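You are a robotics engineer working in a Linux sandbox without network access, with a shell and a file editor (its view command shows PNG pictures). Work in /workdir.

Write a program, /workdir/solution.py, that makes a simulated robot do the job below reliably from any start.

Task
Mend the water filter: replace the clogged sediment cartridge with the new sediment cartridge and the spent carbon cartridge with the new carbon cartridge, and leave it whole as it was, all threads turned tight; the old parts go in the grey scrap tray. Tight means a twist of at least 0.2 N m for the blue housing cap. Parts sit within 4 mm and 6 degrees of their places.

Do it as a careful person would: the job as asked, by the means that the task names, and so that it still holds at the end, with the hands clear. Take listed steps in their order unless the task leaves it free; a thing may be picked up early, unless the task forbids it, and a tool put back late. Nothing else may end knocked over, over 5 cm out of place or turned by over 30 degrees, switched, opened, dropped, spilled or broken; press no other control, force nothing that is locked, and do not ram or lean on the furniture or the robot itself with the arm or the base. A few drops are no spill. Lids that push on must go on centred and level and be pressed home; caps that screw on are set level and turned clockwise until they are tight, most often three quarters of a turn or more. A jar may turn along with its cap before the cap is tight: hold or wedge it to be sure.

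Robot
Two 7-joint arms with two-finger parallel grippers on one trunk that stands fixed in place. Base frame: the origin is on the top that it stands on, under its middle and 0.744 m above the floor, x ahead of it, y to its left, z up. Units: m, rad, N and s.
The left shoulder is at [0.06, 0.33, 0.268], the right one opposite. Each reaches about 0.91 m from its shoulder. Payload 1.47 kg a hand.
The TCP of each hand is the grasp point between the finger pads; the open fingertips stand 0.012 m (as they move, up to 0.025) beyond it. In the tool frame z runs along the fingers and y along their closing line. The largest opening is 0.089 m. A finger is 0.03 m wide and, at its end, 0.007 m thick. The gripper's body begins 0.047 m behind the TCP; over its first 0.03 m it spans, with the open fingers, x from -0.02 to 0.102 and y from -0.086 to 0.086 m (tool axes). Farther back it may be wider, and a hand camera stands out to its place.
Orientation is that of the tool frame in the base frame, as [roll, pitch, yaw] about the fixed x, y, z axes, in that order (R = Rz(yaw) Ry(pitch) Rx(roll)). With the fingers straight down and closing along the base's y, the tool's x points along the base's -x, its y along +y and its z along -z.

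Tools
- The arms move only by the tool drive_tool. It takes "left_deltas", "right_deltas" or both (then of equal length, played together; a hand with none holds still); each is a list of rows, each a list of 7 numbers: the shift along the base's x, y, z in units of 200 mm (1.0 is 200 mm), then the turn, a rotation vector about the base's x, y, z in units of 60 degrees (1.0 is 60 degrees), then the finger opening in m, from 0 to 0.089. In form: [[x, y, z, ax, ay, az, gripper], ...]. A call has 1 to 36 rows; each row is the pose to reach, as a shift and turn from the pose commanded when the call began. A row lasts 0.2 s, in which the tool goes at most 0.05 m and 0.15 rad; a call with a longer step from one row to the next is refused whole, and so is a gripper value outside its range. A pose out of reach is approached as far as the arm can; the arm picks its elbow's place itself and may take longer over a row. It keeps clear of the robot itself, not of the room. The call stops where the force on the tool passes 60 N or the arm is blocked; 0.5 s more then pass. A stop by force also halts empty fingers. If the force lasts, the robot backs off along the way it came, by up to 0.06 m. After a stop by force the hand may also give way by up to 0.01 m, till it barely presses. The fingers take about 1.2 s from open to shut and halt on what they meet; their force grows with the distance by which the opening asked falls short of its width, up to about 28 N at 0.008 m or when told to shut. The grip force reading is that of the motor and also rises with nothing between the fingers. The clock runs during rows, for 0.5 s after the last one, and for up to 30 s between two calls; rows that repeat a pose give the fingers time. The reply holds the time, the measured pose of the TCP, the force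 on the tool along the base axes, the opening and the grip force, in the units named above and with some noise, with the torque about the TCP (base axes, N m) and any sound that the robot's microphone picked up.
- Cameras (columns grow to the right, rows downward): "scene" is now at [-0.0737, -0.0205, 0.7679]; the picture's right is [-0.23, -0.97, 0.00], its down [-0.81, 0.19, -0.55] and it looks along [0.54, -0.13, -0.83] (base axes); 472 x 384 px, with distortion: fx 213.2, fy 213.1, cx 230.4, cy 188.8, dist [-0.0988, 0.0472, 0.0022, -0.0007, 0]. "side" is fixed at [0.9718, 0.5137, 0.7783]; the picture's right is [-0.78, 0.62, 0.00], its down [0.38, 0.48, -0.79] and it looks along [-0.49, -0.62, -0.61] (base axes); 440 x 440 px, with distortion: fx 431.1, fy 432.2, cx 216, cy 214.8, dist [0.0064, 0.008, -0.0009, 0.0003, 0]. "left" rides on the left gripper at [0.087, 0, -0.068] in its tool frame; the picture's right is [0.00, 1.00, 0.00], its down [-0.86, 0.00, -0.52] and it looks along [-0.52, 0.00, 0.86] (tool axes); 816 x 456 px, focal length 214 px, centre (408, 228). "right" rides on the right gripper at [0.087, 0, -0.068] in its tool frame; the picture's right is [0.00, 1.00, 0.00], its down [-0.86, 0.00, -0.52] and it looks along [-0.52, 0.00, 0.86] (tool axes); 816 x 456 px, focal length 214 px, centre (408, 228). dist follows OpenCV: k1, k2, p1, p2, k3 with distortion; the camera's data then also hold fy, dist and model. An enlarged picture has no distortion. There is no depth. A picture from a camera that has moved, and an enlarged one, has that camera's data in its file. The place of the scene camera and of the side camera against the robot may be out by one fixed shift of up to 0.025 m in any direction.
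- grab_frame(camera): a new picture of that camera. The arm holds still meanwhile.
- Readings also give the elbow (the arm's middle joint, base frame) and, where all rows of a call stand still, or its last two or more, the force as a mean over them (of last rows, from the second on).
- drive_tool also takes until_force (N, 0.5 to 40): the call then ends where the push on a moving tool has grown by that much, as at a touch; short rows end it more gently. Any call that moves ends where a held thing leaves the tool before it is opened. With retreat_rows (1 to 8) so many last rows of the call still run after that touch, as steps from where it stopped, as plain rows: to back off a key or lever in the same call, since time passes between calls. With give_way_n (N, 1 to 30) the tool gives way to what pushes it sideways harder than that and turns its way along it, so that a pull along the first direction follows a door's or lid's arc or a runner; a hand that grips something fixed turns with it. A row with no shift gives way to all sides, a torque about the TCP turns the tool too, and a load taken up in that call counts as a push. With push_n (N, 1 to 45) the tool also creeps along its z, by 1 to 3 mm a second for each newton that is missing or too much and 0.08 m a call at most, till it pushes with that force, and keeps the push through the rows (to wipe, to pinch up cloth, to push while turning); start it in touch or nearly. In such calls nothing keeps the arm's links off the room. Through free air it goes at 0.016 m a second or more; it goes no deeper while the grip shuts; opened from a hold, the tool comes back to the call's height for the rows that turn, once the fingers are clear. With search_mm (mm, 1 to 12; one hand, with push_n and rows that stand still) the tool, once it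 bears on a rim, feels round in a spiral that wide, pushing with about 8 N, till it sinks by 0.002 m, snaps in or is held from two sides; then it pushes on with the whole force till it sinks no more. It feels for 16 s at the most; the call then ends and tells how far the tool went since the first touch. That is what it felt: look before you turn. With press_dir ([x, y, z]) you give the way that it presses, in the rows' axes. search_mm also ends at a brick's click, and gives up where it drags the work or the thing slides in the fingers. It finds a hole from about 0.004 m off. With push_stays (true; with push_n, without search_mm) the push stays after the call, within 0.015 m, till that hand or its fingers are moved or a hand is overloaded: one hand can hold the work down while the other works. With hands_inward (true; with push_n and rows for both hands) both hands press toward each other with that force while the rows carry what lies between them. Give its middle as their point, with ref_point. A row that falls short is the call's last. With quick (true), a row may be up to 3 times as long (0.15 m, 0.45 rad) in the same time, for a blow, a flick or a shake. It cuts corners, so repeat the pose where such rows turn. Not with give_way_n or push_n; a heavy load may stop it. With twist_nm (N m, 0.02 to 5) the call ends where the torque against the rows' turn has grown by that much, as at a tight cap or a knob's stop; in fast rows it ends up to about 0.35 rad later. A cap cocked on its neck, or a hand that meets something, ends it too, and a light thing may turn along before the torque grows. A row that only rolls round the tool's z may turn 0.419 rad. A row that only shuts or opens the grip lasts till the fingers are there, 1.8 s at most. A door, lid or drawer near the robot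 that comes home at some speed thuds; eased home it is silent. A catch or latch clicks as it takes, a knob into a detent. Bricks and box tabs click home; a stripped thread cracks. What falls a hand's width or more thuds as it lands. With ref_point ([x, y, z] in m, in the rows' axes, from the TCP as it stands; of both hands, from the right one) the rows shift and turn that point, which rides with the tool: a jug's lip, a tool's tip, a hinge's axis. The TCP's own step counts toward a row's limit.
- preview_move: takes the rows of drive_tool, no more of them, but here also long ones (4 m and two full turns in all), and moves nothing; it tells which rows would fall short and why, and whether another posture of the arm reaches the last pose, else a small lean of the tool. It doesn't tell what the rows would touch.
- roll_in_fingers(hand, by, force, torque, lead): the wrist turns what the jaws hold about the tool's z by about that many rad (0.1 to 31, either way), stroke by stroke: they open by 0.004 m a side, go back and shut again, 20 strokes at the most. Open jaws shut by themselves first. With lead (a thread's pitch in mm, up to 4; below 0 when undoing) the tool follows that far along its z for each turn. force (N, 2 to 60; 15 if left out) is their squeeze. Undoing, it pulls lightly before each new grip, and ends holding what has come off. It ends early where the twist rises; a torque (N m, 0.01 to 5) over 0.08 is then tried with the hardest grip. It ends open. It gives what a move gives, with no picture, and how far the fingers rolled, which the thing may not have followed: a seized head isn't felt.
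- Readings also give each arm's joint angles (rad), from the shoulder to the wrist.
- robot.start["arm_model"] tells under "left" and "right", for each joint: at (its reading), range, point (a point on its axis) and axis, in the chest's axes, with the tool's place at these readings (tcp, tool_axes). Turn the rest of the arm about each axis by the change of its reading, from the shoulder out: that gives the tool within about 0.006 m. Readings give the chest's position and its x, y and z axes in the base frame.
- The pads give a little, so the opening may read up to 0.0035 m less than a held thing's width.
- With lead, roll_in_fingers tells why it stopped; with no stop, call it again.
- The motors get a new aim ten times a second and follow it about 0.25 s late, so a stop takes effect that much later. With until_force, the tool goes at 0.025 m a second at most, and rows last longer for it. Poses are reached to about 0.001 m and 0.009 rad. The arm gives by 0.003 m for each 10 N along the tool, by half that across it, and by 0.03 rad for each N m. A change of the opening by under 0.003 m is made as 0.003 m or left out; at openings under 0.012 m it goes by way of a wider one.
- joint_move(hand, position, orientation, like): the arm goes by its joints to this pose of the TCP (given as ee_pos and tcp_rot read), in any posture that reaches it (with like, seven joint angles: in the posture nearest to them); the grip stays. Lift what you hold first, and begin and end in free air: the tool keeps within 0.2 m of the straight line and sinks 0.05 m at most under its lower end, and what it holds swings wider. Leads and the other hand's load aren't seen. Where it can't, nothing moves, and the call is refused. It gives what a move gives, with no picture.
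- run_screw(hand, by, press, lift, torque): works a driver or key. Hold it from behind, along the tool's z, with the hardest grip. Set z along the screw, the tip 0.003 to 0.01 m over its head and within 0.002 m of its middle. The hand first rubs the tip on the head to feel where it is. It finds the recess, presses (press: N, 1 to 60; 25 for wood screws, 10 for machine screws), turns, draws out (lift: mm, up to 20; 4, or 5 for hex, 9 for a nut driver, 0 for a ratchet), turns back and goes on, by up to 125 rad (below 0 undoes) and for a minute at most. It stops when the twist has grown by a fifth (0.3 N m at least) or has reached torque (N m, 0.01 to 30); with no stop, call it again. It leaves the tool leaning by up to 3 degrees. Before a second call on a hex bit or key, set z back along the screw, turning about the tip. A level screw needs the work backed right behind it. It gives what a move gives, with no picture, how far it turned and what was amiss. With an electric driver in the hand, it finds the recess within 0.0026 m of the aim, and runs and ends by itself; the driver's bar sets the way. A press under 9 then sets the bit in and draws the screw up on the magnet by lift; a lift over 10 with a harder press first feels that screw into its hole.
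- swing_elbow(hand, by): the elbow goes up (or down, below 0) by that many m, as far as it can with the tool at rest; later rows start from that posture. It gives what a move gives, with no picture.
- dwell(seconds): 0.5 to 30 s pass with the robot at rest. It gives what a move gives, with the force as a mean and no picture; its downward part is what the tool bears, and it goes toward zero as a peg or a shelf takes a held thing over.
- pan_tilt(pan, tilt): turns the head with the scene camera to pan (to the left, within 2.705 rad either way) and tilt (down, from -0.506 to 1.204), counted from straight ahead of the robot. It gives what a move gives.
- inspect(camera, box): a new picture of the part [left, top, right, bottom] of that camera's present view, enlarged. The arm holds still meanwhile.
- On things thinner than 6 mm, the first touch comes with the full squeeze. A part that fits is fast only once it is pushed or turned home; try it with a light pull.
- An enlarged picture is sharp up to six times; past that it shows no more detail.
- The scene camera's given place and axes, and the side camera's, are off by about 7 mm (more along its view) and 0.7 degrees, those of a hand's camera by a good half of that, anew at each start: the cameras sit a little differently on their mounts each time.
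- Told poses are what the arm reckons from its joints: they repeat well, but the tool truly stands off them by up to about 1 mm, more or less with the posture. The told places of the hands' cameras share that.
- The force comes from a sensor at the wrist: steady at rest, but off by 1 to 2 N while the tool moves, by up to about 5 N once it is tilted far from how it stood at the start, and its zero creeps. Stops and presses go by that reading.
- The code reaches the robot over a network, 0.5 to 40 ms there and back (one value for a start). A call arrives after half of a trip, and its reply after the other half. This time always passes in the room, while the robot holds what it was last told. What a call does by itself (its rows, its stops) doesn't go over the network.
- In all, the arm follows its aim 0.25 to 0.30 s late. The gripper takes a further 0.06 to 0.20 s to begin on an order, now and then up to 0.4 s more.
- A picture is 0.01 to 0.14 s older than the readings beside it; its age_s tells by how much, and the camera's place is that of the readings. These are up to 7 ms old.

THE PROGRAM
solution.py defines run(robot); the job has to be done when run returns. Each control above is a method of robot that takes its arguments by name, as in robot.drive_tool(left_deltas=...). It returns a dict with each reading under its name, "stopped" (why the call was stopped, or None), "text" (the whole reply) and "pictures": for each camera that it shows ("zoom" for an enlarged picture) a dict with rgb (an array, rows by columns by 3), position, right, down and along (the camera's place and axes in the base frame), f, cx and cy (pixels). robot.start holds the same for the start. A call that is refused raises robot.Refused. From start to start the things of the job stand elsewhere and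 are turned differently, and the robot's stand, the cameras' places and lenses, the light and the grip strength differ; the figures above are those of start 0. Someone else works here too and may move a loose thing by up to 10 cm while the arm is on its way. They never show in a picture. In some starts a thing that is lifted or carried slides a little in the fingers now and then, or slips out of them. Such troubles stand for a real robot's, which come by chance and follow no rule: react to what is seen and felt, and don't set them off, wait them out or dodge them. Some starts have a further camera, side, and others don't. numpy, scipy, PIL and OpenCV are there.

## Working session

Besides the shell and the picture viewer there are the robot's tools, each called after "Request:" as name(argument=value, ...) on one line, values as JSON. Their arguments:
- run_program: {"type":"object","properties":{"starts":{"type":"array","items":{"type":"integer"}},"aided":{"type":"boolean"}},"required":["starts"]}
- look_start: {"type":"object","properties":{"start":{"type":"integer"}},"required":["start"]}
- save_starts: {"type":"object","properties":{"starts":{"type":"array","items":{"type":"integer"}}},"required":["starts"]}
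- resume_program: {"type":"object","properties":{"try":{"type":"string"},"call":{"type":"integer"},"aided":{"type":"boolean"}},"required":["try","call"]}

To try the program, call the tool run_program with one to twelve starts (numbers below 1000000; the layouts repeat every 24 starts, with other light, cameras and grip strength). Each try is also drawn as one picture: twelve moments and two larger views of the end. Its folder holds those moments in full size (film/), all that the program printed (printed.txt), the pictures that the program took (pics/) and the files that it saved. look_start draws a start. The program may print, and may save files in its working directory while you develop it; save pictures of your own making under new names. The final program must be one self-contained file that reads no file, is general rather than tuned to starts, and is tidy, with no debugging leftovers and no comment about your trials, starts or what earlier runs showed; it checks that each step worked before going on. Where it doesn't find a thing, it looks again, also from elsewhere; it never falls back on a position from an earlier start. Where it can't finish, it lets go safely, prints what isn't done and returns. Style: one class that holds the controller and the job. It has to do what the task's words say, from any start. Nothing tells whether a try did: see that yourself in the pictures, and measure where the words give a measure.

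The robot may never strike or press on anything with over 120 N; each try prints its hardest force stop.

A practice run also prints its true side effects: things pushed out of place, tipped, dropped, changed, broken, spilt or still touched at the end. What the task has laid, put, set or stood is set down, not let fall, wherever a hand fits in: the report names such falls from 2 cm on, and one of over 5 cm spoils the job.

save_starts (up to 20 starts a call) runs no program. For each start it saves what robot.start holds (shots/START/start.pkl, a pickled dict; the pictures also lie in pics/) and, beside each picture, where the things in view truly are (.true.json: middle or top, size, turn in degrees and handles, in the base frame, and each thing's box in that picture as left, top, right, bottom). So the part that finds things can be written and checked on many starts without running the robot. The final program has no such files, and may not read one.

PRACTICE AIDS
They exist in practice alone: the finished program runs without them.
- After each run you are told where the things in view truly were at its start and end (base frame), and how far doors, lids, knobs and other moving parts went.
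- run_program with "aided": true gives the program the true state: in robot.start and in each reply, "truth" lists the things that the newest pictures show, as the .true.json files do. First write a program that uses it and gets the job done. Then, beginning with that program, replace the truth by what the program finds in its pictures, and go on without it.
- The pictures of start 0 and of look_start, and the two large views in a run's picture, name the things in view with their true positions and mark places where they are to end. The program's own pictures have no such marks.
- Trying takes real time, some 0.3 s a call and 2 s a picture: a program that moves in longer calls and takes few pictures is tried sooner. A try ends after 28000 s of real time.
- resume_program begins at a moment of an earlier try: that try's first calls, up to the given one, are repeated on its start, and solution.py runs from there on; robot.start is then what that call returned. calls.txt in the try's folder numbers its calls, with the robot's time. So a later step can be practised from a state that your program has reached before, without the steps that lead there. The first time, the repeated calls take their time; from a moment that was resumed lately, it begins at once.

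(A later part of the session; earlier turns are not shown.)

```bash
cd /workdir && grep -n "screw\|tighten\|!!" runs/013_start8/log.txt | head -40; awk '/> screw/{f=1} f{print; n++} n>75{exit}' runs/013_start8/log.txt | cut -c1-230
```

```text
45: > unscrew <sediment housing's cap [ 0.5653 -0.1599  0.1422] [0. 0. 1.]>
199: > screw <sediment housing's cap [ 0.5655 -0.1598  0.1422] [0. 0. 1.]>
211:  > tighten
223:  > tighten
235:  > tighten
247:  > tighten
259:  > tighten
271:  > tighten
287:  > tighten
298:  !! screw: the sediment housing's cap does not come tight
315: > screw <sediment housing's cap [ 0.5631 -0.1603  0.1421] [0. 0. 1.]>
317:  > tighten
334:  > tighten
351:  > tighten
363:  > tighten
379:  > tighten
391:  > tighten
403:  > tighten
418:  !! screw: the sediment housing's cap does not come tight
435: > screw <sediment housing's cap [ 0.5617 -0.1603  0.1422] [0. 0. 1.]>
437:  > tighten
454:  > tighten
471:  > tighten
483:  > tighten
495:  > tighten
507:  > tighten
523:  > tighten
534:  !! screw: the sediment housing's cap does not come tight
551: > screw <sediment housing's cap [ 0.5605 -0.1606  0.1418] [0. 0. 1.]>
553:  > tighten
570:  > tighten
587:  > tighten
599:  > tighten
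611:  > tighten
623:  > tighten
635:  > tighten
646:  !! screw: the sediment housing's cap does not come tight
663: > screw <sediment housing's cap [ 0.5596 -0.1603  0.1421] [0. 0. 1.]>
665:  > tighten
682:  > tighten
 > screw <sediment housing's cap [ 0.5655 -0.1598  0.1422] [0. 0. 1.]>
  #136 . r t262.2 p[0.5656, -0.1591, 0.1879] psi-2.307 F[-3.2, 1.8, 0.8] T[0.04, 0.03, 0.04] w0.042 g27.6 ez0.54 {'twist_nm': 0.25}  
  #137 . r t263.8 p[0.566, -0.1595, 0.1878] psi-2.301 F[0.1, 0.0, 0.3] T[0.03, 0.02, 0.0] w0.0568 g0.0 ez0.54   
  #138 . r t264.6 p[0.566, -0.1595, 0.1878] psi-2.301 F[0.1, -0.1, 0.2] T[0.05, 0.03, 0.0] w0.0568 g0.0 ez0.54   
  #139 . r t267.8 p[0.5654, -0.1593, 0.1881] psi2.304 F[0.0, -0.3, 0.2] T[0.08, 0.01, 0.0] w0.0568 g0.1 ez0.54   
  #140 . r t269.4 p[0.5651, -0.1599, 0.188] psi2.300 F[0.0, -0.3, 0.5] T[0.05, 0.03, -0.01] w0.042 g27.6 ez0.54   
  #141 . r t277.1 p[0.5651, -0.1598, 0.1851] psi-2.308 F[-3.3, 0.1, 1.6] T[0.06, 0.26, 0.03] w0.042 g27.4 ez0.54 {'twist_nm': 0.25}  
  #142 . r t278.7 p[0.5661, -0.1598, 0.185] psi-2.298 F[0.1, 0.0, 0.5] T[0.04, 0.03, 0.01] w0.0568 g0.1 ez0.54   
  #143 . r t279.5 p[0.5661, -0.1598, 0.1849] psi-2.298 F[0.2, 0.0, 0.4] T[0.03, 0.03, 0.0] w0.0568 g0.0 ez0.54   
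  #144 . r t282.7 p[0.5656, -0.16, 0.1852] psi2.303 F[0.1, -0.2, 0.3] T[0.08, 0.03, 0.0] w0.0568 g0.0 ez0.53   
  #145 . r t284.5 p[0.5654, -0.1601, 0.1852] psi2.303 F[0.1, -0.4, 0.4] T[0.09, 0.03, 0.01] w0.042 g26.6 ez0.53   
  #146 . r t287.5 p[0.565, -0.16, 0.1842] psi0.902 F[-0.7, -0.2, 0.4] T[0.08, -0.02, -0.27] w0.042 g27.5 ez0.54 {'twist_nm': 0.25} STOP stopped in row 12 (right hand): the torque grew by the amount asked; the commanded pose is now
  > tighten
   #147 . r t288.7 p[0.565, -0.16, 0.1842] psi0.902 F[-0.3, -0.4, 0.5] T[0.07, 0.0, -0.01] w0.042 g26.7 ez0.54   
   #148 . r t289.9 p[0.565, -0.16, 0.1842] psi0.893 F[-0.1, -0.5, 0.5] T[0.07, 0.01, 0.14] w0.042 g26.8 ez0.54   
   #149 . r t291.1 p[0.565, -0.16, 0.1842] psi0.883 F[-0.2, -0.4, 0.6] T[0.05, -0.03, 0.26] w0.042 g26.9 ez0.54   
   #150 . r t292.2 p[0.565, -0.16, 0.1842] psi0.872 F[0.0, -0.4, 0.7] T[0.05, 0.0, 0.27] w0.042 g27.2 ez0.54   
   #151 . r t293.4 p[0.565, -0.16, 0.1842] psi0.864 F[0.0, -0.3, 0.5] T[0.05, 0.02, 0.27] w0.042 g26.9 ez0.54   
   #152 . r t294.6 p[0.565, -0.16, 0.1842] psi0.844 F[0.2, -0.1, 0.6] T[0.06, 0.04, 0.12] w0.042 g27.1 ez0.54   
   #153 . r t295.8 p[0.565, -0.16, 0.1842] psi0.834 F[0.1, -0.3, 0.6] T[0.05, 0.04, 0.26] w0.042 g26.6 ez0.54   
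   #154 . r t297.0 p[0.5649, -0.16, 0.1842] psi0.823 F[0.2, -0.2, 0.8] T[0.05, 0.05, 0.25] w0.042 g27.3 ez0.54   
   #155 . r t298.2 p[0.5649, -0.16, 0.1842] psi0.815 F[0.0, -0.3, 0.6] T[0.05, 0.02, 0.28] w0.042 g26.6 ez0.54   
   #156 . r t299.4 p[0.565, -0.1599, 0.1842] psi0.809 F[0.1, -0.5, 0.6] T[0.03, 0.02, 0.68] w0.042 g26.6 ez0.54   
  #157 . r t300.4 p[0.5651, -0.1595, 0.1843] psi0.691 F[-1.0, 0.0, 0.9] T[0.07, 0.01, -0.26] w0.042 g27.8 ez0.54 {'twist_nm': 0.25} STOP stopped in row 3 (right hand): the torque grew by the amount asked; the commanded pose is now
  > tighten
   #158 . r t301.6 p[0.5651, -0.1595, 0.1843] psi0.697 F[0.0, -0.1, 0.5] T[0.07, 0.02, -0.02] w0.042 g27.9 ez0.54   
   #159 . r t302.8 p[0.5651, -0.1595, 0.1843] psi0.687 F[-0.1, -0.4, 0.6] T[0.07, 0.01, 0.26] w0.042 g27.4 ez0.54   
   #160 . r t303.9 p[0.5651, -0.1595, 0.1843] psi0.676 F[-0.1, -0.5, 0.6] T[0.08, 0.0, 0.27] w0.042 g27.4 ez0.54   
   #161 . r t305.1 p[0.5651, -0.1595, 0.1843] psi0.667 F[0.0, -0.5, 0.5] T[0.07, 0.0, 0.27] w0.042 g27.7 ez0.54   
   #162 . r t306.3 p[0.5651, -0.1595, 0.1843] psi0.657 F[-0.1, -0.4, 0.4] T[0.06, -0.01, 0.25] w0.042 g27.5 ez0.54   
   #163 . r t307.5 p[0.5651, -0.1595, 0.1843] psi0.637 F[0.2, -0.4, 0.4] T[0.07, 0.06, 0.27] w0.042 g27.1 ez0.54   
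   #164 . r t308.7 p[0.5651, -0.1595, 0.1842] psi0.629 F[0.2, -0.5, 0.2] T[0.09, 0.04, 0.25] w0.042 g27.4 ez0.54   
   #165 . r t309.9 p[0.5651, -0.1595, 0.1842] psi0.618 F[0.1, -0.3, 0.3] T[0.07, 0.03, 0.26] w0.042 g27.5 ez0.54   
   #166 . r t311.1 p[0.5651, -0.1595, 0.1842] psi0.610 F[0.0, -0.4, 0.3] T[0.06, 0.01, 0.27] w0.042 g27.3 ez0.54   
   #167 . r t312.2 p[0.5651, -0.1595, 0.1842] psi0.608 F[0.1, -1.0, 0.4] T[0.06, 0.01, 0.83] w0.042 g27.0 ez0.54   
  #168 . r t314.2 p[0.5656, -0.1594, 0.1846] psi0.022 F[0.5, 0.2, 1.4] T[0.1, 0.14, -0.28] w0.042 g27.2 ez0.54 {'twist_nm': 0.25} STOP stopped in row 6 (right hand): the torque grew by the amount asked; the commanded pose is now t
  > tighten
   #169 . r t315.4 p[0.5656, -0.1594, 0.1846] psi0.024 F[0.3, -0.2, 0.8] T[0.06, 0.03, -0.02] w0.042 g27.6 ez0.54   
   #170 . r t316.6 p[0.5656, -0.1594, 0.1846] psi0.013 F[0.1, -0.4, 0.8] T[0.04, 0.02, 0.27] w0.042 g27.4 ez0.54   
   #171 . r t317.8 p[0.5656, -0.1594, 0.1846] psi0.005 F[0.2, -0.6, 0.6] T[0.06, 0.05, 0.26] w0.042 g26.9 ez0.54   
   #172 . r t319.0 p[0.5656, -0.1594, 0.1846] psi-0.004 F[0.1, -0.7, 0.7] T[0.07, 0.04, 0.31] w0.042 g27.3 ez0.54   
   #173 . r t320.2 p[0.5656, -0.1594, 0.1846] psi-0.004 F[0.1, -0.8, 0.8] T[0.06, 0.03, 0.6] w0.042 g27.8 ez0.54   
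   #174 . r t321.4 p[0.5658, -0.1593, 0.1847] psi-0.014 F[0.7, -1.0, 0.7] T[0.05, 0.02, 0.86] w0.042 g27.6 ez0.54   
   #175 . r t322.5 p[0.566, -0.1593, 0.1847] psi-0.023 F[0.9, -0.8, 0.7] T[0.06, 0.02, 0.85] w0.042 g27.0 ez0.54   
   #176 . r t323.7 p[0.5661, -0.1593, 0.1847] psi-0.032 F[0.7, -1.0, 0.7] T[0.09, 0.01, 0.84] w0.042 g27.2 ez0.54   
   #177 . r t324.9 p[0.5663, -0.1592, 0.1847] psi-0.053 F[0.9, -0.6, 0.8] T[0.04, 0.04, 0.83] w0.042 g27.5 ez0.54   
   #178 . r t326.1 p[0.5666, -0.1593, 0.1847] psi-0.063 F[0.8, -0.7, 0.8] T[0.05, 0.04, 0.81] w0.042 g26.8 ez0.54   
  #179 . r t328.2 p[0.5669, -0.1611, 0.185] psi-0.603 F[1.6, 0.4, 0.6] T[-0.09, -0.02, -0.28] w0.042 g27.6 ez0.54 {'twist_nm': 0.25} STOP stopped in row 6 (right hand): the torque grew by the amount asked; the commanded pose is no
  > tighten
   #180 . r t329.4 p[0.5669, -0.1611, 0.185] psi-0.601 F[0.6, -0.1, 0.8] T[0.03, 0.04, -0.02] w0.042 g27.6 ez0.54   
   #181 . r t330.6 p[0.5669, -0.1611, 0.185] psi-0.612 F[0.3, -0.4, 0.6] T[0.05, 0.02, 0.26] w0.042 g27.3 ez0.54   
   #182 . r t331.8 p[0.5669, -0.1612, 0.185] psi-0.620 F[0.0, -0.4, 0.5] T[0.05, 0.01, 0.26] w0.042 g27.7 ez0.54   
   #183 . r t332.9 p[0.5668, -0.1612, 0.185] psi-0.631 F[0.0, -0.2, 0.6] T[0.03, 0.02, 0.25] w0.042 g27.0 ez0.54   
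   #184 . r t334.1 p[0.5668, -0.1613, 0.1849] psi-0.649 F[0.2, 0.0, 0.7] T[-0.02, 0.04, 0.27] w0.042 g27.3 ez0.54   
   #185 . r t335.3 p[0.5668, -0.1613, 0.1849] psi-0.658 F[0.0, -0.1, 0.8] T[0.0, 0.03, 0.26] w0.042 g27.5 ez0.54   
   #186 . r t336.5 p[0.5668, -0.1614, 0.1849] psi-0.668 F[0.1, -0.3, 0.7] T[0.03, 0.03, 0.26] w0.042 g27.9 ez0.54   
   #187 . r t337.7 p[0.5668, -0.1614, 0.1849] psi-0.670 F[0.1, -0.5, 0.6] T[0.03, 0.02, 0.58] w0.042 g27.3 ez0.54   
   #188 . r t338.9 p[0.5668, -0.1614, 0.1849] psi-0.679 F[0.3, -1.0, 0.7] T[0.04, 0.01, 0.84] w0.042 g27.3 ez0.54   
   #189 . r t340.1 p[0.5669, -0.1615, 0.1849] psi-0.689 F[0.3, -1.1, 0.7] T[0.04, 0.03, 0.83] w0.042 g26.8 ez0.54   
  #190 . r t342.2 p[0.5671, -0.1657, 0.1852] psi-1.222 F[1.0, -1.0, 0.8] T[0.05, 0.05, -0.25] w0.042 g27.1 ez0.54 {'twist_nm': 0.25} STOP stopped in row 6 (right hand): the torque grew by the amount asked; the commanded pose is no
  > tighten
   #191 . r t343.3 p[0.567, -0.1656, 0.1853] psi-1.223 F[3.1, -2.4, 0.6] T[0.03, 0.04, 0.25] w0.042 g27.0 ez0.54   
   #192 . r t344.5 p[0.567, -0.1656, 0.1853] psi-1.234 F[2.9, -2.6, 0.7] T[0.04, 0.03, 0.25] w0.042 g27.1 ez0.54   
   #193 . r t345.7 p[0.5669, -0.1657, 0.1853] psi-1.243 F[2.8, -2.7, 0.5] T[0.05, 0.02, 0.25] w0.042 g26.8 ez0.54   
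   #194 . r t346.9 p[0.5668, -0.1657, 0.1853] psi-1.253 F[0.2, -3.0, 1.2] T[0.03, 0.01, 0.27] w0.042 g27.1 ez0.54   
   #195 . r t348.1 p[0.5667, -0.1657, 0.1853] psi-1.269 F[-0.1, -3.2, 1.3] T[0.05, -0.01, 0.28] w0.042 g27.4 ez0.54   
   #196 . r t349.3 p[0.5667, -0.1657, 0.1853] psi-1.279 F[0.0, -3.3, 1.1] T[0.04, 0.01, 0.28] w0.042 g27.4 ez0.54   
   #197 . r t350.5 p[0.5667, -0.1658, 0.1852] psi-1.285 F[-0.6, -3.7, 1.1] T[0.11, -0.23, 0.29] w0.042 g26.7 ez0.54   
   #198 . r t351.6 p[0.5667, -0.166, 0.1849] psi-1.303 F[0.0, -3.5, 1.2] T[0.06, -0.01, 0.28] w0.042 g27.3 ez0.54   
   #199 . r t352.8 p[0.5668, -0.1661, 0.1849] psi-1.303 F[-0.6, -4.1, 1.1] T[0.14, -0.27, 0.55] w0.042 g27.7 ez0.54   
   #200 . r t354.0 p[0.5667, -0.166, 0.185] psi-1.305 F[0.0, -4.2, 1.3] T[0.06, -0.06, 0.76] w0.042 g27.3 ez0.54   
  #201 . r t356.1 p[0.5635, -0.1651, 0.1846] psi-1.840 F[0.2, 0.1, 0.7] T[0.02, -0.23, -0.24] w0.042 g27.4 ez0.54 {'twist_nm': 0.25} STOP stopped in row 6 (right hand): the torque grew by the amount asked; the commanded pose is no
  > tighten
   #202 . r t357.3 p[0.5636, -0.1652, 0.1846] psi-1.842 F[-0.5, 2.5, 0.5] T[0.06, -0.28, 0.24] w0.042 g27.4 ez0.54   
   #203 . r t358.5 p[0.5635, -0.1652, 0.1846] psi-1.848 F[-0.6, 2.6, 0.6] T[0.05, -0.26, 0.28] w0.042 g27.3 ez0.54   
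   #204 . r t359.7 p[0.5634, -0.1653, 0.1845] psi-1.864 F[-0.7, 2.6, 0.5] T[0.05, -0.25, 0.27] w0.042 g27.4 ez0.54   
```

```bash
cd /workdir && for s in 1 2 5; do echo "=== $s"; awk '/> screw/{f=1} f{print; n++} n>42{exit}' runs/013_start$s/log.txt | sed -E 's/ez0\.[0-9]+//; s/stopped in //' | cut -c1-160 | tail -n +10; done
```

```text
=== 1
  #187 . r t350.0 p[0.5901, -0.0942, 0.2025] psi2.302 F[-1.0, -0.3, -0.2] T[0.03, -0.15, 0.0] w0.0605 g0.2    
  #188 . r t351.7 p[0.5902, -0.0934, 0.2025] psi2.303 F[0.1, 2.1, -0.5] T[0.0, -0.13, -0.01] w0.0456 g26.9    
  #189 . r t358.3 p[0.5895, -0.0931, 0.1998] psi-1.147 F[-0.9, 1.8, -0.2] T[0.05, -0.13, -0.18] w0.0451 g26.3  {'twist_nm': 0.25} STOP row 28 (right hand): the 
  > tighten
   #190 . r t359.4 p[0.5895, -0.0931, 0.1998] psi-1.147 F[-1.0, 0.5, -0.5] T[0.03, -0.13, -0.01] w0.0451 g26.3    
   #191 . r t360.6 p[0.5895, -0.0931, 0.1998] psi-1.159 F[-1.0, -0.2, -0.4] T[0.04, -0.15, 0.2] w0.0451 g26.1    
   #192 . r t361.7 p[0.5895, -0.0931, 0.1998] psi-1.171 F[-0.7, -0.3, -0.3] T[0.04, -0.1, 0.23] w0.0451 g26.7    
   #193 . r t362.8 p[0.5895, -0.0931, 0.1998] psi-1.173 F[-0.8, -0.8, -0.3] T[0.03, -0.11, 0.56] w0.0451 g26.5    
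   #194 . r t363.9 p[0.5894, -0.093, 0.1998] psi-1.177 F[-0.9, -1.0, -0.3] T[0.04, -0.1, 0.72] w0.0451 g25.7    
   #195 . r t365.1 p[0.5894, -0.093, 0.1998] psi-1.186 F[-0.9, -1.0, -0.3] T[0.05, -0.1, 0.74] w0.0451 g26.2    
   #196 . r t366.2 p[0.5893, -0.0929, 0.1998] psi-1.196 F[-0.9, -1.0, -0.5] T[0.04, -0.12, 0.78] w0.0451 g25.9    
   #197 . r t367.3 p[0.5892, -0.0928, 0.1998] psi-1.212 F[-0.9, -1.0, -0.4] T[0.06, -0.12, 0.82] w0.0451 g25.3    
   #198 . r t368.4 p[0.5891, -0.0927, 0.1998] psi-1.221 F[-0.4, 1.6, -0.4] T[0.07, -0.11, 0.84] w0.0451 g25.9    
   #199 . r t369.6 p[0.5893, -0.0928, 0.1998] psi-1.229 F[-2.8, 1.4, 0.2] T[0.1, -0.09, 0.81] w0.0451 g26.0    
  #200 . r t370.5 p[0.5895, -0.0932, 0.2] psi-1.297 F[-0.6, 0.4, 0.0] T[0.09, -0.14, -0.19] w0.0456 g26.1  {'twist_nm': 0.25} STOP row 2 (right hand): the torqu
  > tighten
   #201 . r t371.6 p[0.5896, -0.0932, 0.2] psi-1.300 F[-0.7, -0.6, -0.4] T[0.07, -0.11, 0.22] w0.0456 g27.0    
   #202 . r t372.7 p[0.5896, -0.0931, 0.2] psi-1.311 F[-0.8, -0.7, -0.5] T[0.08, -0.11, 0.21] w0.0456 g26.9    
   #203 . r t373.8 p[0.5896, -0.0931, 0.2] psi-1.322 F[-0.8, -0.6, -0.5] T[0.06, -0.12, 0.24] w0.0456 g25.7    
   #204 . r t375.0 p[0.5896, -0.0931, 0.2] psi-1.332 F[-0.7, -0.5, -0.4] T[0.05, -0.09, 0.24] w0.0456 g26.3    
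   #205 . r t376.1 p[0.5896, -0.0931, 0.2] psi-1.344 F[-0.7, -0.6, -0.4] T[0.07, -0.08, 0.21] w0.0456 g26.5    
   #206 . r t377.2 p[0.5896, -0.0931, 0.2] psi-1.356 F[-0.7, -0.6, -0.4] T[0.08, -0.1, 0.24] w0.0456 g27.0    
   #207 . r t378.3 p[0.5896, -0.0931, 0.2] psi-1.367 F[-0.8, -0.6, -0.4] T[0.06, -0.1, 0.24] w0.0456 g26.7    
   #208 . r t379.5 p[0.5896, -0.0931, 0.2] psi-1.379 F[-0.8, -0.5, -0.5] T[0.05, -0.11, 0.23] w0.0456 g26.3    
   #209 . r t380.6 p[0.5896, -0.0931, 0.2] psi-1.381 F[-0.8, -0.7, -0.5] T[0.04, -0.1, 0.49] w0.0456 g26.4    
   #210 . r t381.7 p[0.5895, -0.093, 0.2] psi-1.391 F[-1.0, -1.1, -0.5] T[0.05, -0.11, 0.87] w0.0456 g26.6    
  #211 . r t383.8 p[0.5899, -0.0914, 0.2007] psi-1.947 F[0.3, 1.7, 0.4] T[0.07, -0.14, -0.19] w0.0456 g26.1  {'twist_nm': 0.25} STOP row 6 (right hand): the tor
  > tighten
   #212 . r t384.9 p[0.5898, -0.0914, 0.2007] psi-1.948 F[0.4, 2.3, -0.1] T[0.06, -0.12, -0.04] w0.0456 g26.7    
   #213 . r t386.0 p[0.5899, -0.0914, 0.2007] psi-1.957 F[0.6, 1.9, -0.1] T[0.05, -0.11, 0.24] w0.0456 g26.4    
   #214 . r t387.1 p[0.5899, -0.0914, 0.2007] psi-1.966 F[0.7, 1.9, -0.1] T[0.05, -0.09, 0.24] w0.0456 g26.1    
   #215 . r t388.3 p[0.5899, -0.0915, 0.2007] psi-1.975 F[0.7, 1.9, -0.1] T[0.07, -0.08, 0.23] w0.0456 g26.1    
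   #216 . r t389.4 p[0.5899, -0.0915, 0.2006] psi-1.992 F[0.6, 2.0, 0.0] T[0.05, -0.1, 0.23] w0.0456 g26.7    
   #217 . r t390.5 p[0.5899, -0.0914, 0.2006] psi-2.002 F[0.4, 2.1, -0.3] T[0.15, -0.11, 0.23] w0.0456 g27.0    
=== 2
  #343 . r t629.8 p[0.6207, -0.0662, 0.1912] psi2.300 F[-0.1, -0.1, -0.4] T[0.05, 0.0, 0.02] w0.0572 g0.1    
  #344 . r t631.6 p[0.6206, -0.0652, 0.1924] psi2.301 F[0.8, 2.3, 1.3] T[0.03, 0.04, 0.0] w0.042 g27.1    
  #345 . r t636.8 p[0.6202, -0.0651, 0.1908] psi-0.411 F[-1.3, 1.4, 0.9] T[0.08, 0.01, -0.14] w0.042 g27.5  {'twist_nm': 0.25} STOP row 22 (right hand): the tor
  > tighten
   #346 . r t638.0 p[0.6202, -0.0651, 0.1908] psi-0.414 F[-0.2, 0.4, -0.1] T[0.06, 0.01, 0.23] w0.042 g27.9    
   #347 . r t639.1 p[0.6202, -0.0651, 0.1908] psi-0.418 F[0.0, 0.0, -0.1] T[0.06, 0.03, 0.23] w0.042 g27.5    
   #348 . r t640.3 p[0.6202, -0.0651, 0.1908] psi-0.423 F[0.2, -0.4, -0.3] T[0.05, 0.02, 0.55] w0.042 g27.5    
   #349 . r t641.5 p[0.6202, -0.0651, 0.1908] psi-0.425 F[0.4, -0.9, -0.3] T[0.07, 0.02, 0.87] w0.042 g26.8    
   #350 . r t642.7 p[0.6203, -0.0651, 0.1908] psi-0.433 F[0.6, -1.1, -0.2] T[0.09, -0.01, 1.03] w0.042 g27.3    
   #351 . r t643.8 p[0.6204, -0.0651, 0.1908] psi-0.445 F[0.5, -1.0, -0.1] T[0.07, 0.0, 1.06] w0.042 g26.9    
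   #352 . r t645.0 p[0.6206, -0.0651, 0.1908] psi-0.453 F[0.5, -1.1, -0.3] T[0.07, -0.01, 1.1] w0.042 g27.1    
   #353 . r t646.2 p[0.6207, -0.0651, 0.1908] psi-0.466 F[0.6, -1.2, -0.2] T[0.09, -0.02, 1.14] w0.042 g27.4    
   #354 . r t647.4 p[0.6207, -0.0651, 0.1908] psi-0.474 F[0.7, -1.1, -0.1] T[0.07, -0.01, 1.17] w0.042 g27.0    
   #355 . r t648.5 p[0.6208, -0.0652, 0.1908] psi-0.483 F[0.7, -1.2, -0.2] T[0.08, -0.03, 1.19] w0.042 g26.7    
  #356 . r t653.5 p[0.6209, -0.0645, 0.1914] psi-2.308 F[-0.7, 0.4, 3.8] T[0.05, 0.03, 0.93] w0.042 g27.5  {'twist_nm': 0.25}  
  #357 . r t655.5 p[0.6209, -0.0645, 0.1914] psi-2.308 F[0.1, 0.0, -0.4] T[0.02, 0.02, 0.02] w0.0572 g0.0    
  #358 . r t656.3 p[0.6212, -0.0664, 0.1893] psi-2.333 F[0.0, -0.1, -0.5] T[0.04, 0.0, 0.03] w0.0572 g0.0    
  #359 . r t659.5 p[0.621, -0.067, 0.1899] psi2.287 F[-0.2, -0.1, -0.4] T[0.05, -0.01, 0.02] w0.0572 g0.0    
  #360 . r t661.2 p[0.6211, -0.0657, 0.1902] psi2.281 F[0.3, 2.4, 1.2] T[0.08, -0.12, 0.01] w0.0424 g27.8    
  #361 . r t662.0 p[0.6201, -0.0653, 0.1903] psi2.271 F[-1.8, 2.4, 1.3] T[-0.01, 0.01, -0.15] w0.0424 g27.8  {'twist_nm': 0.25} STOP row 2 (right hand): the tor
  > tighten
   #362 . r t663.2 p[0.6201, -0.0653, 0.1904] psi2.270 F[-1.5, 2.4, 1.1] T[0.06, -0.04, 0.23] w0.0424 g27.7    
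   #363 . r t664.4 p[0.6201, -0.0653, 0.1903] psi2.259 F[-1.4, 2.4, 1.1] T[0.06, -0.03, 0.24] w0.0424 g27.9    
   #364 . r t665.6 p[0.6202, -0.0653, 0.1903] psi2.249 F[-1.3, 2.5, 1.1] T[0.03, -0.04, 0.23] w0.0424 g27.6    
   #365 . r t666.7 p[0.6202, -0.0653, 0.1903] psi2.238 F[-1.2, 2.5, 1.0] T[0.03, -0.03, 0.23] w0.0424 g27.5    
   #366 . r t667.9 p[0.6202, -0.0653, 0.1903] psi2.227 F[-1.1, 2.4, 1.1] T[0.05, -0.04, 0.24] w0.0424 g27.8    
   #367 . r t669.1 p[0.6201, -0.0653, 0.1903] psi2.217 F[-0.9, 2.6, 1.2] T[0.01, 0.14, 0.24] w0.0424 g27.4    
   #368 . r t670.3 p[0.6202, -0.0653, 0.1903] psi2.202 F[-1.6, 2.2, 0.8] T[0.05, -0.04, 0.35] w0.0424 g28.1    
   #369 . r t671.4 p[0.6202, -0.0653, 0.1903] psi2.200 F[-1.7, 2.1, 0.8] T[0.06, -0.04, 0.52] w0.0424 g28.1    
   #370 . r t672.6 p[0.6201, -0.0653, 0.1903] psi2.200 F[-1.5, 2.2, 0.9] T[-0.01, 0.14, 0.79] w0.0424 g27.8    
   #371 . r t673.8 p[0.6204, -0.0653, 0.1903] psi2.189 F[-2.0, 1.9, 0.5] T[0.05, -0.01, 1.09] w0.0424 g27.3    
  #372 . r t675.0 p[0.6212, -0.066, 0.1908] psi1.958 F[-2.0, 1.2, 0.5] T[0.02, -0.04, -0.19] w0.0424 g27.9  {'twist_nm': 0.25} STOP row 4 (right hand): the torq
  > tighten
   #373 . r t676.2 p[0.6212, -0.066, 0.1908] psi1.960 F[-0.8, 0.8, -0.3] T[0.05, -0.02, 0.01] w0.0424 g28.0    
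=== 5
  #167 . r t330.1 p[0.5612, -0.1648, 0.183] psi2.309 F[0.0, -0.1, -0.2] T[0.04, 0.01, 0.0] w0.0564 g0.0    
  #168 . r t331.8 p[0.5611, -0.1658, 0.1837] psi2.304 F[-2.1, -2.2, 1.9] T[0.02, 0.04, 0.01] w0.0413 g27.2    
  #169 . r t335.1 p[0.5608, -0.1646, 0.1829] psi0.845 F[-0.8, 1.5, -0.2] T[0.04, -0.03, -0.16] w0.0413 g27.3  {'twist_nm': 0.25} STOP row 12 (right hand): the t
  > tighten
   #170 . r t336.2 p[0.5608, -0.1646, 0.1829] psi0.843 F[0.7, 2.7, -0.5] T[0.01, -0.01, 0.19] w0.0413 g27.0    
   #171 . r t337.4 p[0.5608, -0.1646, 0.1829] psi0.833 F[0.7, 2.6, -0.6] T[0.02, 0.0, 0.21] w0.0413 g26.9    
   #172 . r t338.6 p[0.5607, -0.1646, 0.1829] psi0.833 F[0.9, 2.4, -0.7] T[0.04, -0.01, 0.47] w0.0413 g27.3    
   #173 . r t339.7 p[0.5606, -0.165, 0.1829] psi0.818 F[-2.3, 2.5, 0.2] T[0.05, -0.03, 0.58] w0.0413 g27.5    
   #174 . r t340.9 p[0.5605, -0.1651, 0.1829] psi0.811 F[-1.0, 0.4, -0.7] T[0.05, -0.04, 0.66] w0.0413 g27.3    
   #175 . r t342.0 p[0.5605, -0.165, 0.1829] psi0.797 F[-1.1, 0.2, -0.5] T[0.02, -0.02, 0.63] w0.0413 g27.2    
   #176 . r t343.2 p[0.5606, -0.165, 0.1829] psi0.782 F[0.6, 1.6, -0.6] T[-0.05, 0.08, 0.43] w0.0413 g26.7    
   #177 . r t344.3 p[0.5605, -0.1651, 0.1829] psi0.771 F[-3.9, 0.8, 0.7] T[-0.02, -0.02, 0.54] w0.0413 g27.3    
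   #178 . r t345.5 p[0.5608, -0.165, 0.1829] psi0.762 F[-3.0, 0.9, 0.1] T[0.08, 0.01, 0.51] w0.0413 g26.9    
   #179 . r t346.6 p[0.5606, -0.1651, 0.1829] psi0.745 F[-0.7, 0.2, -0.7] T[0.02, -0.04, 0.67] w0.0413 g26.8    
  #180 . r t349.8 p[0.5629, -0.165, 0.1826] psi-0.776 F[-0.1, 0.5, 0.3] T[0.09, -0.01, -0.21] w0.0415 g27.1  {'twist_nm': 0.25} STOP row 14 (right hand): the to
  > tighten
   #181 . r t351.0 p[0.5628, -0.165, 0.1826] psi-0.773 F[0.3, 0.2, -0.2] T[0.02, -0.01, -0.02] w0.0415 g27.7    
   #182 . r t352.1 p[0.5629, -0.1649, 0.1826] psi-0.776 F[0.4, 0.0, -0.3] T[0.01, 0.01, 0.2] w0.0415 g27.4    
   #183 . r t353.3 p[0.563, -0.1648, 0.1826] psi-0.788 F[0.5, 0.2, -0.4] T[0.0, 0.02, 0.22] w0.0415 g26.9    
   #184 . r t354.4 p[0.563, -0.1647, 0.1826] psi-0.803 F[0.4, 0.0, -0.4] T[0.02, 0.02, 0.21] w0.0415 g27.3    
   #185 . r t355.6 p[0.5631, -0.1647, 0.1826] psi-0.814 F[0.5, 0.1, -0.5] T[0.01, 0.02, 0.21] w0.0415 g27.6    
   #186 . r t356.8 p[0.5631, -0.1646, 0.1826] psi-0.826 F[0.6, 0.2, -0.7] T[0.0, 0.04, 0.21] w0.0415 g26.9    
   #187 . r t357.9 p[0.5632, -0.1645, 0.1826] psi-0.842 F[0.2, 0.0, -0.6] T[0.01, 0.01, 0.22] w0.0415 g27.5    
   #188 . r t359.1 p[0.5632, -0.1645, 0.1826] psi-0.852 F[0.1, 0.1, -0.7] T[-0.01, 0.0, 0.21] w0.0415 g27.4    
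   #189 . r t360.2 p[0.5631, -0.1646, 0.1825] psi-0.864 F[0.3, 0.6, -0.6] T[0.04, -0.01, 0.21] w0.0415 g27.9    
   #190 . r t361.4 p[0.5632, -0.1645, 0.1826] psi-0.868 F[0.5, 0.0, -0.6] T[0.01, 0.03, 0.48] w0.0415 g27.1    
  #191 . r t362.2 p[0.565, -0.1653, 0.1827] psi-0.889 F[1.9, -0.5, -0.5] T[-0.02, -0.02, -0.16] w0.0415 g27.5  {'twist_nm': 0.25} STOP row 2 (right hand): the t
  > tighten
   #192 . r t363.4 p[0.5649, -0.1652, 0.1827] psi-0.892 F[3.1, -2.3, -0.6] T[0.02, -0.02, 0.0] w0.0415 g27.2    
   #193 . r t364.5 p[0.5652, -0.1649, 0.1828] psi-0.906 F[1.6, -2.2, -0.5] T[-0.03, 0.06, 0.21] w0.0415 g27.7    
   #194 . r t365.7 p[0.5649, -0.1652, 0.1827] psi-0.910 F[3.0, -1.6, -0.7] T[-0.13, -0.01, 0.21] w0.0415 g27.5    
   #195 . r t366.8 p[0.565, -0.1651, 0.1827] psi-0.923 F[2.6, -1.8, -0.7] T[-0.12, -0.05, 0.2] w0.0415 g27.5    
   #196 . r t368.0 p[0.565, -0.165, 0.1827] psi-0.930 F[3.7, -3.0, -0.8] T[0.0, -0.02, 0.4] w0.0415 g27.5    
   #197 . r t369.1 p[0.565, -0.165, 0.1827] psi-0.932 F[4.0, -2.6, -0.8] T[0.05, -0.03, 0.84] w0.0415 g27.8    
```

```bash
cd /workdir && for s in 1 19 5; do echo "=== $s"; awk '/> unscrew/{f=1} f{print; n++} n>48{exit}' runs/013_start$s/log.txt | sed -E 's/ez0\.[0-9]+//; s/stopped in //' | cut -c1-160 | tail -n +12; done
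```

```text
=== 1
  #59 . r t125.1 p[0.5926, -0.0924, 0.1935] psi-2.298 F[-0.1, -0.2, 0.0] T[0.03, -0.02, 0.0] w0.0459 g27.7    
  #60 . r t126.4 p[0.5927, -0.0924, 0.1935] psi-2.242 F[-0.4, 0.1, 0.0] T[0.0, -0.07, -0.03] w0.0459 g27.8    
  #61 . r t128.8 p[0.5928, -0.0924, 0.1938] psi-1.841 F[0.0, -0.4, 0.0] T[0.0, -0.02, -0.02] w0.0459 g27.8    
  #62 . r t135.3 p[0.5923, -0.0919, 0.1966] psi2.303 F[0.6, 2.5, -0.4] T[0.0, -0.02, -0.04] w0.0459 g27.1    
   #63 . r t136.8 p[0.5923, -0.0919, 0.1966] psi2.302 F[1.7, 1.8, -6.0] T[0.05, -0.09, 0.05] w0.0459 g27.7  {'until_force': 6}  
  = comes_away -> True   (0.0s)
  #64 pic TRUE blue housing[0.593, -0.092, 0.154]y141t0
  = slide_of V hold([0.     0.     0.0432],[-0. -0. -1.]) [0. 0. 0.] -> [-0.0004 -0.0011  0.0297]   (0.1s)
  #65 . r t138.2 p[0.5903, -0.0932, 0.1969] psi2.301 F[-7.4, -3.0, -1.4] T[0.05, 0.09, 0.0] w0.0459 g28.2  {'until_force': 9} STOP row 3 (right hand): the force
  #66 . r t138.9 p[0.5922, -0.0929, 0.1975] psi2.302 F[-8.2, -4.0, 0.1] T[-0.05, 0.2, -0.02] w0.0459 g27.4    
  !! unscrew: the sediment housing's cap is stuck
Trouble: the sediment housing's cap is stuck.
> recover
 #67 . r t140.9 p[0.5923, -0.0928, 0.1977] psi2.302 F[-0.4, -0.2, -0.3] T[0.02, -0.06, 0.0] w0.0616 g0.0    
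 #68 . r t142.4 p[0.5945, -0.0915, 0.2619] psi2.301 F[-0.4, 0.0, -0.4] T[0.0, -0.07, 0.0] w0.0616 g0.0    
> open_housing 0
 > unscrew <sediment housing's cap [ 0.5927 -0.0925  0.15  ] [0. 0. 1.]>
  #69 . r t146.6 p[0.574, -0.0689, 0.2763] psi-0.001 F[-0.5, -0.2, -0.2] T[0.03, -0.07, 0.0] w0.0888 g0.0    
  #70 pic TRUE three stage [0.555, 0.0, 0.057]y103t0 blue housing[0.59, -0.093, 0.154]y141t0 clogged sedi[0.59, -0.093, 0.09]y103t0
  #71 . r t148.4 p[0.5019, -0.124, 0.2523] psi0.641 F[-0.7, -0.2, -1.4] T[0.07, -0.16, -0.01] w0.0888 g0.2    
  #72 pic 
  = refit_filter -> True [ 0.5689 -0.0036  8.0837]  (0.5s)
  #73 . r t153.7 p[0.5761, -0.0983, 0.2381] psi-1.812 F[-0.7, 0.1, -0.5] T[0.0, -0.11, 0.0] w0.0888 g0.0    
  #74 . r t155.0 p[0.5907, -0.094, 0.2353] psi-2.301 F[-0.2, -0.2, -0.7] T[0.03, -0.04, 0.01] w0.0888 g0.1    
  #75 pic 
  = refit_filter -> True [ 0.5687 -0.0036  8.0821]  (1.0s)
  #76 . r t157.3 p[0.5907, -0.0941, 0.2354] psi-2.299 F[-0.6, -0.1, -0.3] T[0.02, -0.09, 0.01] w0.0627 g0.0    
  #77 . r t159.4 p[0.5898, -0.0941, 0.1954] psi-2.300 F[-0.4, -0.2, -0.2] T[0.02, -0.05, 0.01] w0.0627 g0.0  {'until_force': 5}  
  #78 . r t161.2 p[0.5898, -0.094, 0.1954] psi-2.300 F[-0.4, -0.2, 0.0] T[0.02, -0.07, 0.01] w0.0459 g26.8    
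  #79 . r t162.5 p[0.5898, -0.094, 0.1954] psi-2.246 F[-0.7, 0.0, -0.1] T[0.04, -0.1, -0.03] w0.0459 g26.9    
  #80 . r t164.8 p[0.59, -0.094, 0.1957] psi-1.839 F[-0.5, -0.3, -0.2] T[0.05, -0.05, -0.03] w0.0459 g27.4    
  #81 . r t171.3 p[0.59, -0.0935, 0.1986] psi2.304 F[-0.5, 1.1, -0.5] T[0.03, -0.05, 0.01] w0.0459 g26.9    
   #82 . r t173.0 p[0.59, -0.0934, 0.1986] psi2.304 F[-0.7, 0.1, -1.1] T[0.03, -0.04, 0.04] w0.0459 g27.3  {'until_force': 6} STOP row 5 (right hand): the force
   #83 . r t173.7 p[0.59, -0.0934, 0.1986] psi2.304 F[-0.5, 0.0, -0.6] T[0.03, -0.05, 0.04] w0.0459 g27.0    
  = comes_away -> False   (0.0s)
  #84 . r t175.2 p[0.5903, -0.0939, 0.1985] psi2.305 F[-0.5, -0.3, -0.4] T[0.03, -0.08, 0.0] w0.0608 g0.1    
  #85 . r t175.9 p[0.5901, -0.0952, 0.1987] psi2.299 F[-0.5, -0.2, -0.6] T[0.02, -0.08, 0.01] w0.0608 g0.1    
  #86 . r t179.1 p[0.5901, -0.0956, 0.1994] psi-2.308 F[-0.5, -0.5, -0.6] T[0.07, -0.08, 0.01] w0.0608 g0.0    
=== 19
  #82 . l t164.1 p[0.6555, -0.0219, 0.1834] psi-2.295 F[-0.1, -0.2, 0.2] T[0.04, -0.02, 0.0] w0.058 g0.1  {'until_force': 5}  
  #83 . l t165.9 p[0.6555, -0.0223, 0.1837] psi-2.297 F[1.8, -2.6, 0.3] T[0.06, 0.0, 0.03] w0.0412 g27.2    
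  #84 . l t167.2 p[0.6554, -0.0223, 0.1838] psi-2.239 F[2.1, -2.6, 0.1] T[0.02, 0.04, -0.05] w0.0412 g27.7    
  #85 . l t169.7 p[0.6554, -0.0228, 0.1839] psi-1.840 F[2.7, -2.7, 0.4] T[0.02, 0.02, -0.04] w0.0412 g27.1    
  #86 . l t176.2 p[0.6554, -0.0226, 0.1865] psi2.301 F[1.8, -2.7, -0.1] T[-0.05, 0.02, -0.04] w0.0412 g27.3    
   #87 . l t177.8 p[0.6555, -0.0226, 0.1865] psi2.301 F[2.3, -3.2, -5.1] T[-0.13, -0.15, -0.04] w0.0412 g27.3  {'until_force': 6}  
  = comes_away -> True   (0.0s)
  #88 pic 
  = slide_of V hold([0.     0.     0.0417],[-0. -0. -1.]) [0. 0. 0.] -> [-0.0014 -0.0003  0.0176]   (0.1s)
  #89 . l t179.2 p[0.6551, -0.023, 0.1863] psi2.300 F[2.4, -2.7, -6.9] T[-0.01, 0.05, -0.02] w0.0412 g27.5  {'until_force': 9} STOP row 4 (left hand): the force
  #90 . l t180.0 p[0.6551, -0.023, 0.1863] psi2.300 F[2.2, -2.2, -6.6] T[-0.08, 0.05, -0.03] w0.0412 g27.5    
  !! unscrew: the sediment housing's cap is stuck
Trouble: the sediment housing's cap is stuck.
> recover
 #91 . l t182.8 p[0.6551, -0.023, 0.1863] psi2.300 F[0.3, 0.2, 0.2] T[-0.04, 0.05, 0.0] w0.0601 g0.0    
 #92 . l t184.3 p[0.6538, -0.0201, 0.2397] psi2.298 F[0.3, 0.2, 0.6] T[-0.02, 0.05, 0.0] w0.0601 g0.1    
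> open_housing 0
 > unscrew <sediment housing's cap [ 0.655  -0.0216  0.1419] [0. 0. 1.]>
  #93 . l t189.1 p[0.4047, 0.5152, 0.4104] psi0.118 F[0.1, 0.4, 0.2] T[-0.06, -0.01, -0.02] w0.0601 g0.0    
  #94 . l t189.9 p[0.3838, 0.5286, 0.4195] psi0.003 F[0.0, 0.8, -0.1] T[-0.12, 0.02, -0.01] w0.0601 g0.1    
  #95 . r t190.7 p[0.3838, -0.529, 0.4199] psi-0.001 F[-0.1, 0.3, -0.1] T[-0.05, -0.01, 0.0] w0.0679 g0.0    
  #96 . l t194.4 p[0.5682, 0.0708, 0.2493] psi-0.635 F[0.4, 0.8, 0.8] T[-0.09, 0.08, -0.06] w0.0887 g0.0    
  #97 pic 
  #98 . l t195.9 p[0.6996, 0.0873, 0.2496] psi-0.617 F[0.5, 0.4, 0.7] T[-0.04, 0.09, -0.06] w0.0887 g0.0    
  #99 pic 
  = refit_filter -> True [0.6432 0.0606 7.9909]  (0.6s)
  #100 . l t201.6 p[0.654, -0.022, 0.2265] psi-2.294 F[-0.3, 0.0, 0.0] T[0.0, -0.05, 0.0] w0.0887 g0.1    
  #101 pic 
  = refit_filter -> True [0.6434 0.0604 7.9893]  (1.1s)
  #102 . l t204.1 p[0.6546, -0.0222, 0.2265] psi-2.303 F[0.1, 0.1, 0.1] T[-0.01, 0.01, -0.01] w0.058 g0.0    
  #103 . l t206.2 p[0.6544, -0.0226, 0.1881] psi-2.303 F[0.2, 0.1, 0.3] T[-0.01, 0.02, -0.02] w0.058 g0.2  {'until_force': 5}  
  #104 . l t207.9 p[0.6546, -0.0234, 0.1874] psi-2.302 F[1.8, -2.0, 0.2] T[-0.02, 0.04, -0.01] w0.0409 g27.6    
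  #105 . l t209.3 p[0.6546, -0.0235, 0.1874] psi-2.241 F[2.4, -2.6, 0.2] T[0.03, 0.04, -0.05] w0.0409 g27.9    
  #106 . l t211.7 p[0.6547, -0.0238, 0.1877] psi-1.838 F[2.8, -2.9, 0.2] T[0.04, 0.08, -0.05] w0.0409 g27.9    
  #107 . l t218.2 p[0.6537, -0.0232, 0.19] psi2.300 F[-4.6, 0.0, 0.5] T[-0.01, -0.06, -0.05] w0.0409 g27.8    
   #108 . l t219.8 p[0.6539, -0.0232, 0.19] psi2.300 F[-2.9, -0.9, -4.4] T[-0.05, -0.1, -0.05] w0.0409 g27.9  {'until_force': 6}  
  = comes_away -> True   (0.0s)
  #109 pic 
=== 5
  #59 . r t131.2 p[0.56, -0.1658, 0.1833] psi-2.298 F[0.0, -0.2, -0.1] T[0.05, 0.01, 0.02] w0.058 g0.1  {'until_force': 5}  
  #60 . r t133.0 p[0.5591, -0.1656, 0.1834] psi-2.297 F[-3.5, -0.4, 0.8] T[0.04, -0.05, 0.01] w0.0413 g27.4    
  #61 . r t134.3 p[0.559, -0.1656, 0.1835] psi-2.243 F[-3.5, -0.4, 1.1] T[0.03, -0.05, -0.06] w0.0413 g27.4    
  #62 . r t136.7 p[0.5588, -0.1656, 0.1837] psi-1.843 F[-3.8, -0.6, 1.1] T[0.04, -0.06, -0.06] w0.0413 g27.1    
  #63 . r t143.2 p[0.5598, -0.1661, 0.1859] psi2.299 F[-1.3, -2.9, 0.2] T[0.08, -0.01, -0.06] w0.0413 g27.5    
   #64 . r t144.8 p[0.5597, -0.1661, 0.1859] psi2.299 F[-0.8, -1.9, -1.2] T[0.05, 0.03, 0.02] w0.0413 g27.0  {'until_force': 6} STOP row 5 (right hand): the for
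   #65 . r t145.6 p[0.5597, -0.1661, 0.1859] psi2.298 F[-0.7, -1.5, -0.3] T[0.05, 0.03, 0.05] w0.0413 g27.6    
  = comes_away -> False   (0.0s)
  #66 . r t147.1 p[0.5597, -0.1655, 0.1864] psi2.297 F[0.1, -0.3, -0.3] T[0.06, 0.02, 0.0] w0.0559 g0.0    
  #67 . r t147.8 p[0.5598, -0.1657, 0.1864] psi2.297 F[-0.1, -0.2, -0.3] T[0.05, 0.0, 0.01] w0.0559 g0.2    
  #68 . r t151.0 p[0.5602, -0.1653, 0.1862] psi-2.299 F[-0.3, 0.0, -0.4] T[0.02, -0.04, 0.02] w0.0559 g0.1    
  #69 . r t152.8 p[0.5598, -0.1651, 0.1861] psi-2.298 F[-0.5, 0.0, 0.0] T[0.03, -0.05, 0.01] w0.0415 g27.1    
  #70 . r t159.9 p[0.5607, -0.1665, 0.1893] psi2.302 F[1.8, -2.0, -0.7] T[-0.1, -0.16, 0.01] w0.0415 g27.2    
   #71 . r t161.5 p[0.5598, -0.1655, 0.1932] psi2.296 F[0.2, -0.2, -0.8] T[0.07, 0.03, 0.01] w0.0415 g26.5  {'until_force': 6}  
  = comes_away -> True   (0.0s)
  #72 pic TRUE blue housing[0.559, -0.164, 0.155]y7t0 water filter[0.231, -0.055, 0.133]y87t0
  = slide_of V hold([0.     0.     0.0418],[-0. -0. -1.]) [0. 0. 0.] -> [-0.0002 -0.0008  0.0274]   (0.2s)
  #73 . r t163.0 p[0.5596, -0.1653, 0.2081] psi2.296 F[-0.1, -0.2, -0.5] T[0.04, -0.01, 0.0] w0.0415 g27.3  {'until_force': 9}  
  #74 . r t164.2 p[0.5593, -0.1654, 0.2532] psi2.298 F[0.1, -0.3, -0.6] T[0.05, 0.04, 0.0] w0.0415 g27.4    
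  #75 pic TRUE blue housing[0.558, -0.164, 0.215]y7t0
  = slide_of V hold([0.     0.     0.0418],[-0. -0. -1.]) [-0.0002 -0.0008  0.0274] -> [-0.0016  0.0002  0.0434]   (0.2s)
 > set_down <lambda>
   #77 . r t169.4 p[0.4349, -0.2559, 0.2997] psi0.191 F[-0.2, -0.3, -0.7] T[0.06, -0.01, 0.01] w0.0415 g27.3    
   #78 . r t171.4 p[0.4272, -0.2601, 0.1221] psi0.081 F[-0.1, -0.2, -0.5] T[0.05, 0.0, 0.01] w0.0415 g26.8    
   #79 pic TRUE blue housing[0.428, -0.259, 0.083]y-128t1 water filter[0.237, -0.045, 0.133]y87t0
   = slide_of V hold([0.     0.     0.0418],[-0. -0. -1.]) [-0.0002 -0.0008  0.0274] -> [-0.0015  0.0001  0.0268]   (0.1s)
  = carry_to <lambda> -> [[[ 0.428  -0.26    0.0719],z[ 0.  0. -1.]],0.0642]   (0.7s)
   #80 . r t172.3 p[0.4286, -0.2601, 0.1224] psi0.073 F[-0.1, 0.0, -0.7] T[0.02, -0.01, 0.01] w0.0415 g27.2    
   #81 . r t174.5 p[0.4281, -0.2598, 0.0837] psi0.072 F[-0.2, -0.3, -0.3] T[0.06, -0.01, 0.01] w0.0415 g27.2  {'until_force': 3.5}  
   #82 . r t177.4 p[0.4283, -0.2596, 0.0728] psi0.071 F[-0.3, -0.2, 0.3] T[0.01, -0.06, 0.01] w0.0415 g27.3  {'until_force': 3.5} STOP row 12 (right hand): the 
  = lower [[ 0.428  -0.26    0.0719],z[ 0.  0. -1.]] 0.0200 -> 0.0009   (0.0s)
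  #83 . r t179.2 p[0.4283, -0.2595, 0.0728] psi0.071 F[-0.4, -0.2, -0.3] T[0.04, -0.05, 0.01] w0.0643 g0.2    
  #84 . r t180.7 p[0.4284, -0.2597, 0.138] psi0.071 F[-0.1, -0.2, -0.6] T[0.05, 0.0, 0.0] w0.0643 g0.1    
  #85 pic TRUE blue housing[0.43, -0.258, 0.034]y-128t0
  = score_of 0.6324 -> 0.6324   (0.0s)
> scrap_old 0
 > take <clogged sediment cartridge [ 0.5598 -0.1657  0.0869] [0. 0. 1.]> tray_goals
  #86 . r t182.8 p[0.4906, -0.1628, 0.2492] psi0.647 F[-0.1, -0.2, -1.0] T[0.07, -0.05, 0.02] w0.0888 g0.1    
```

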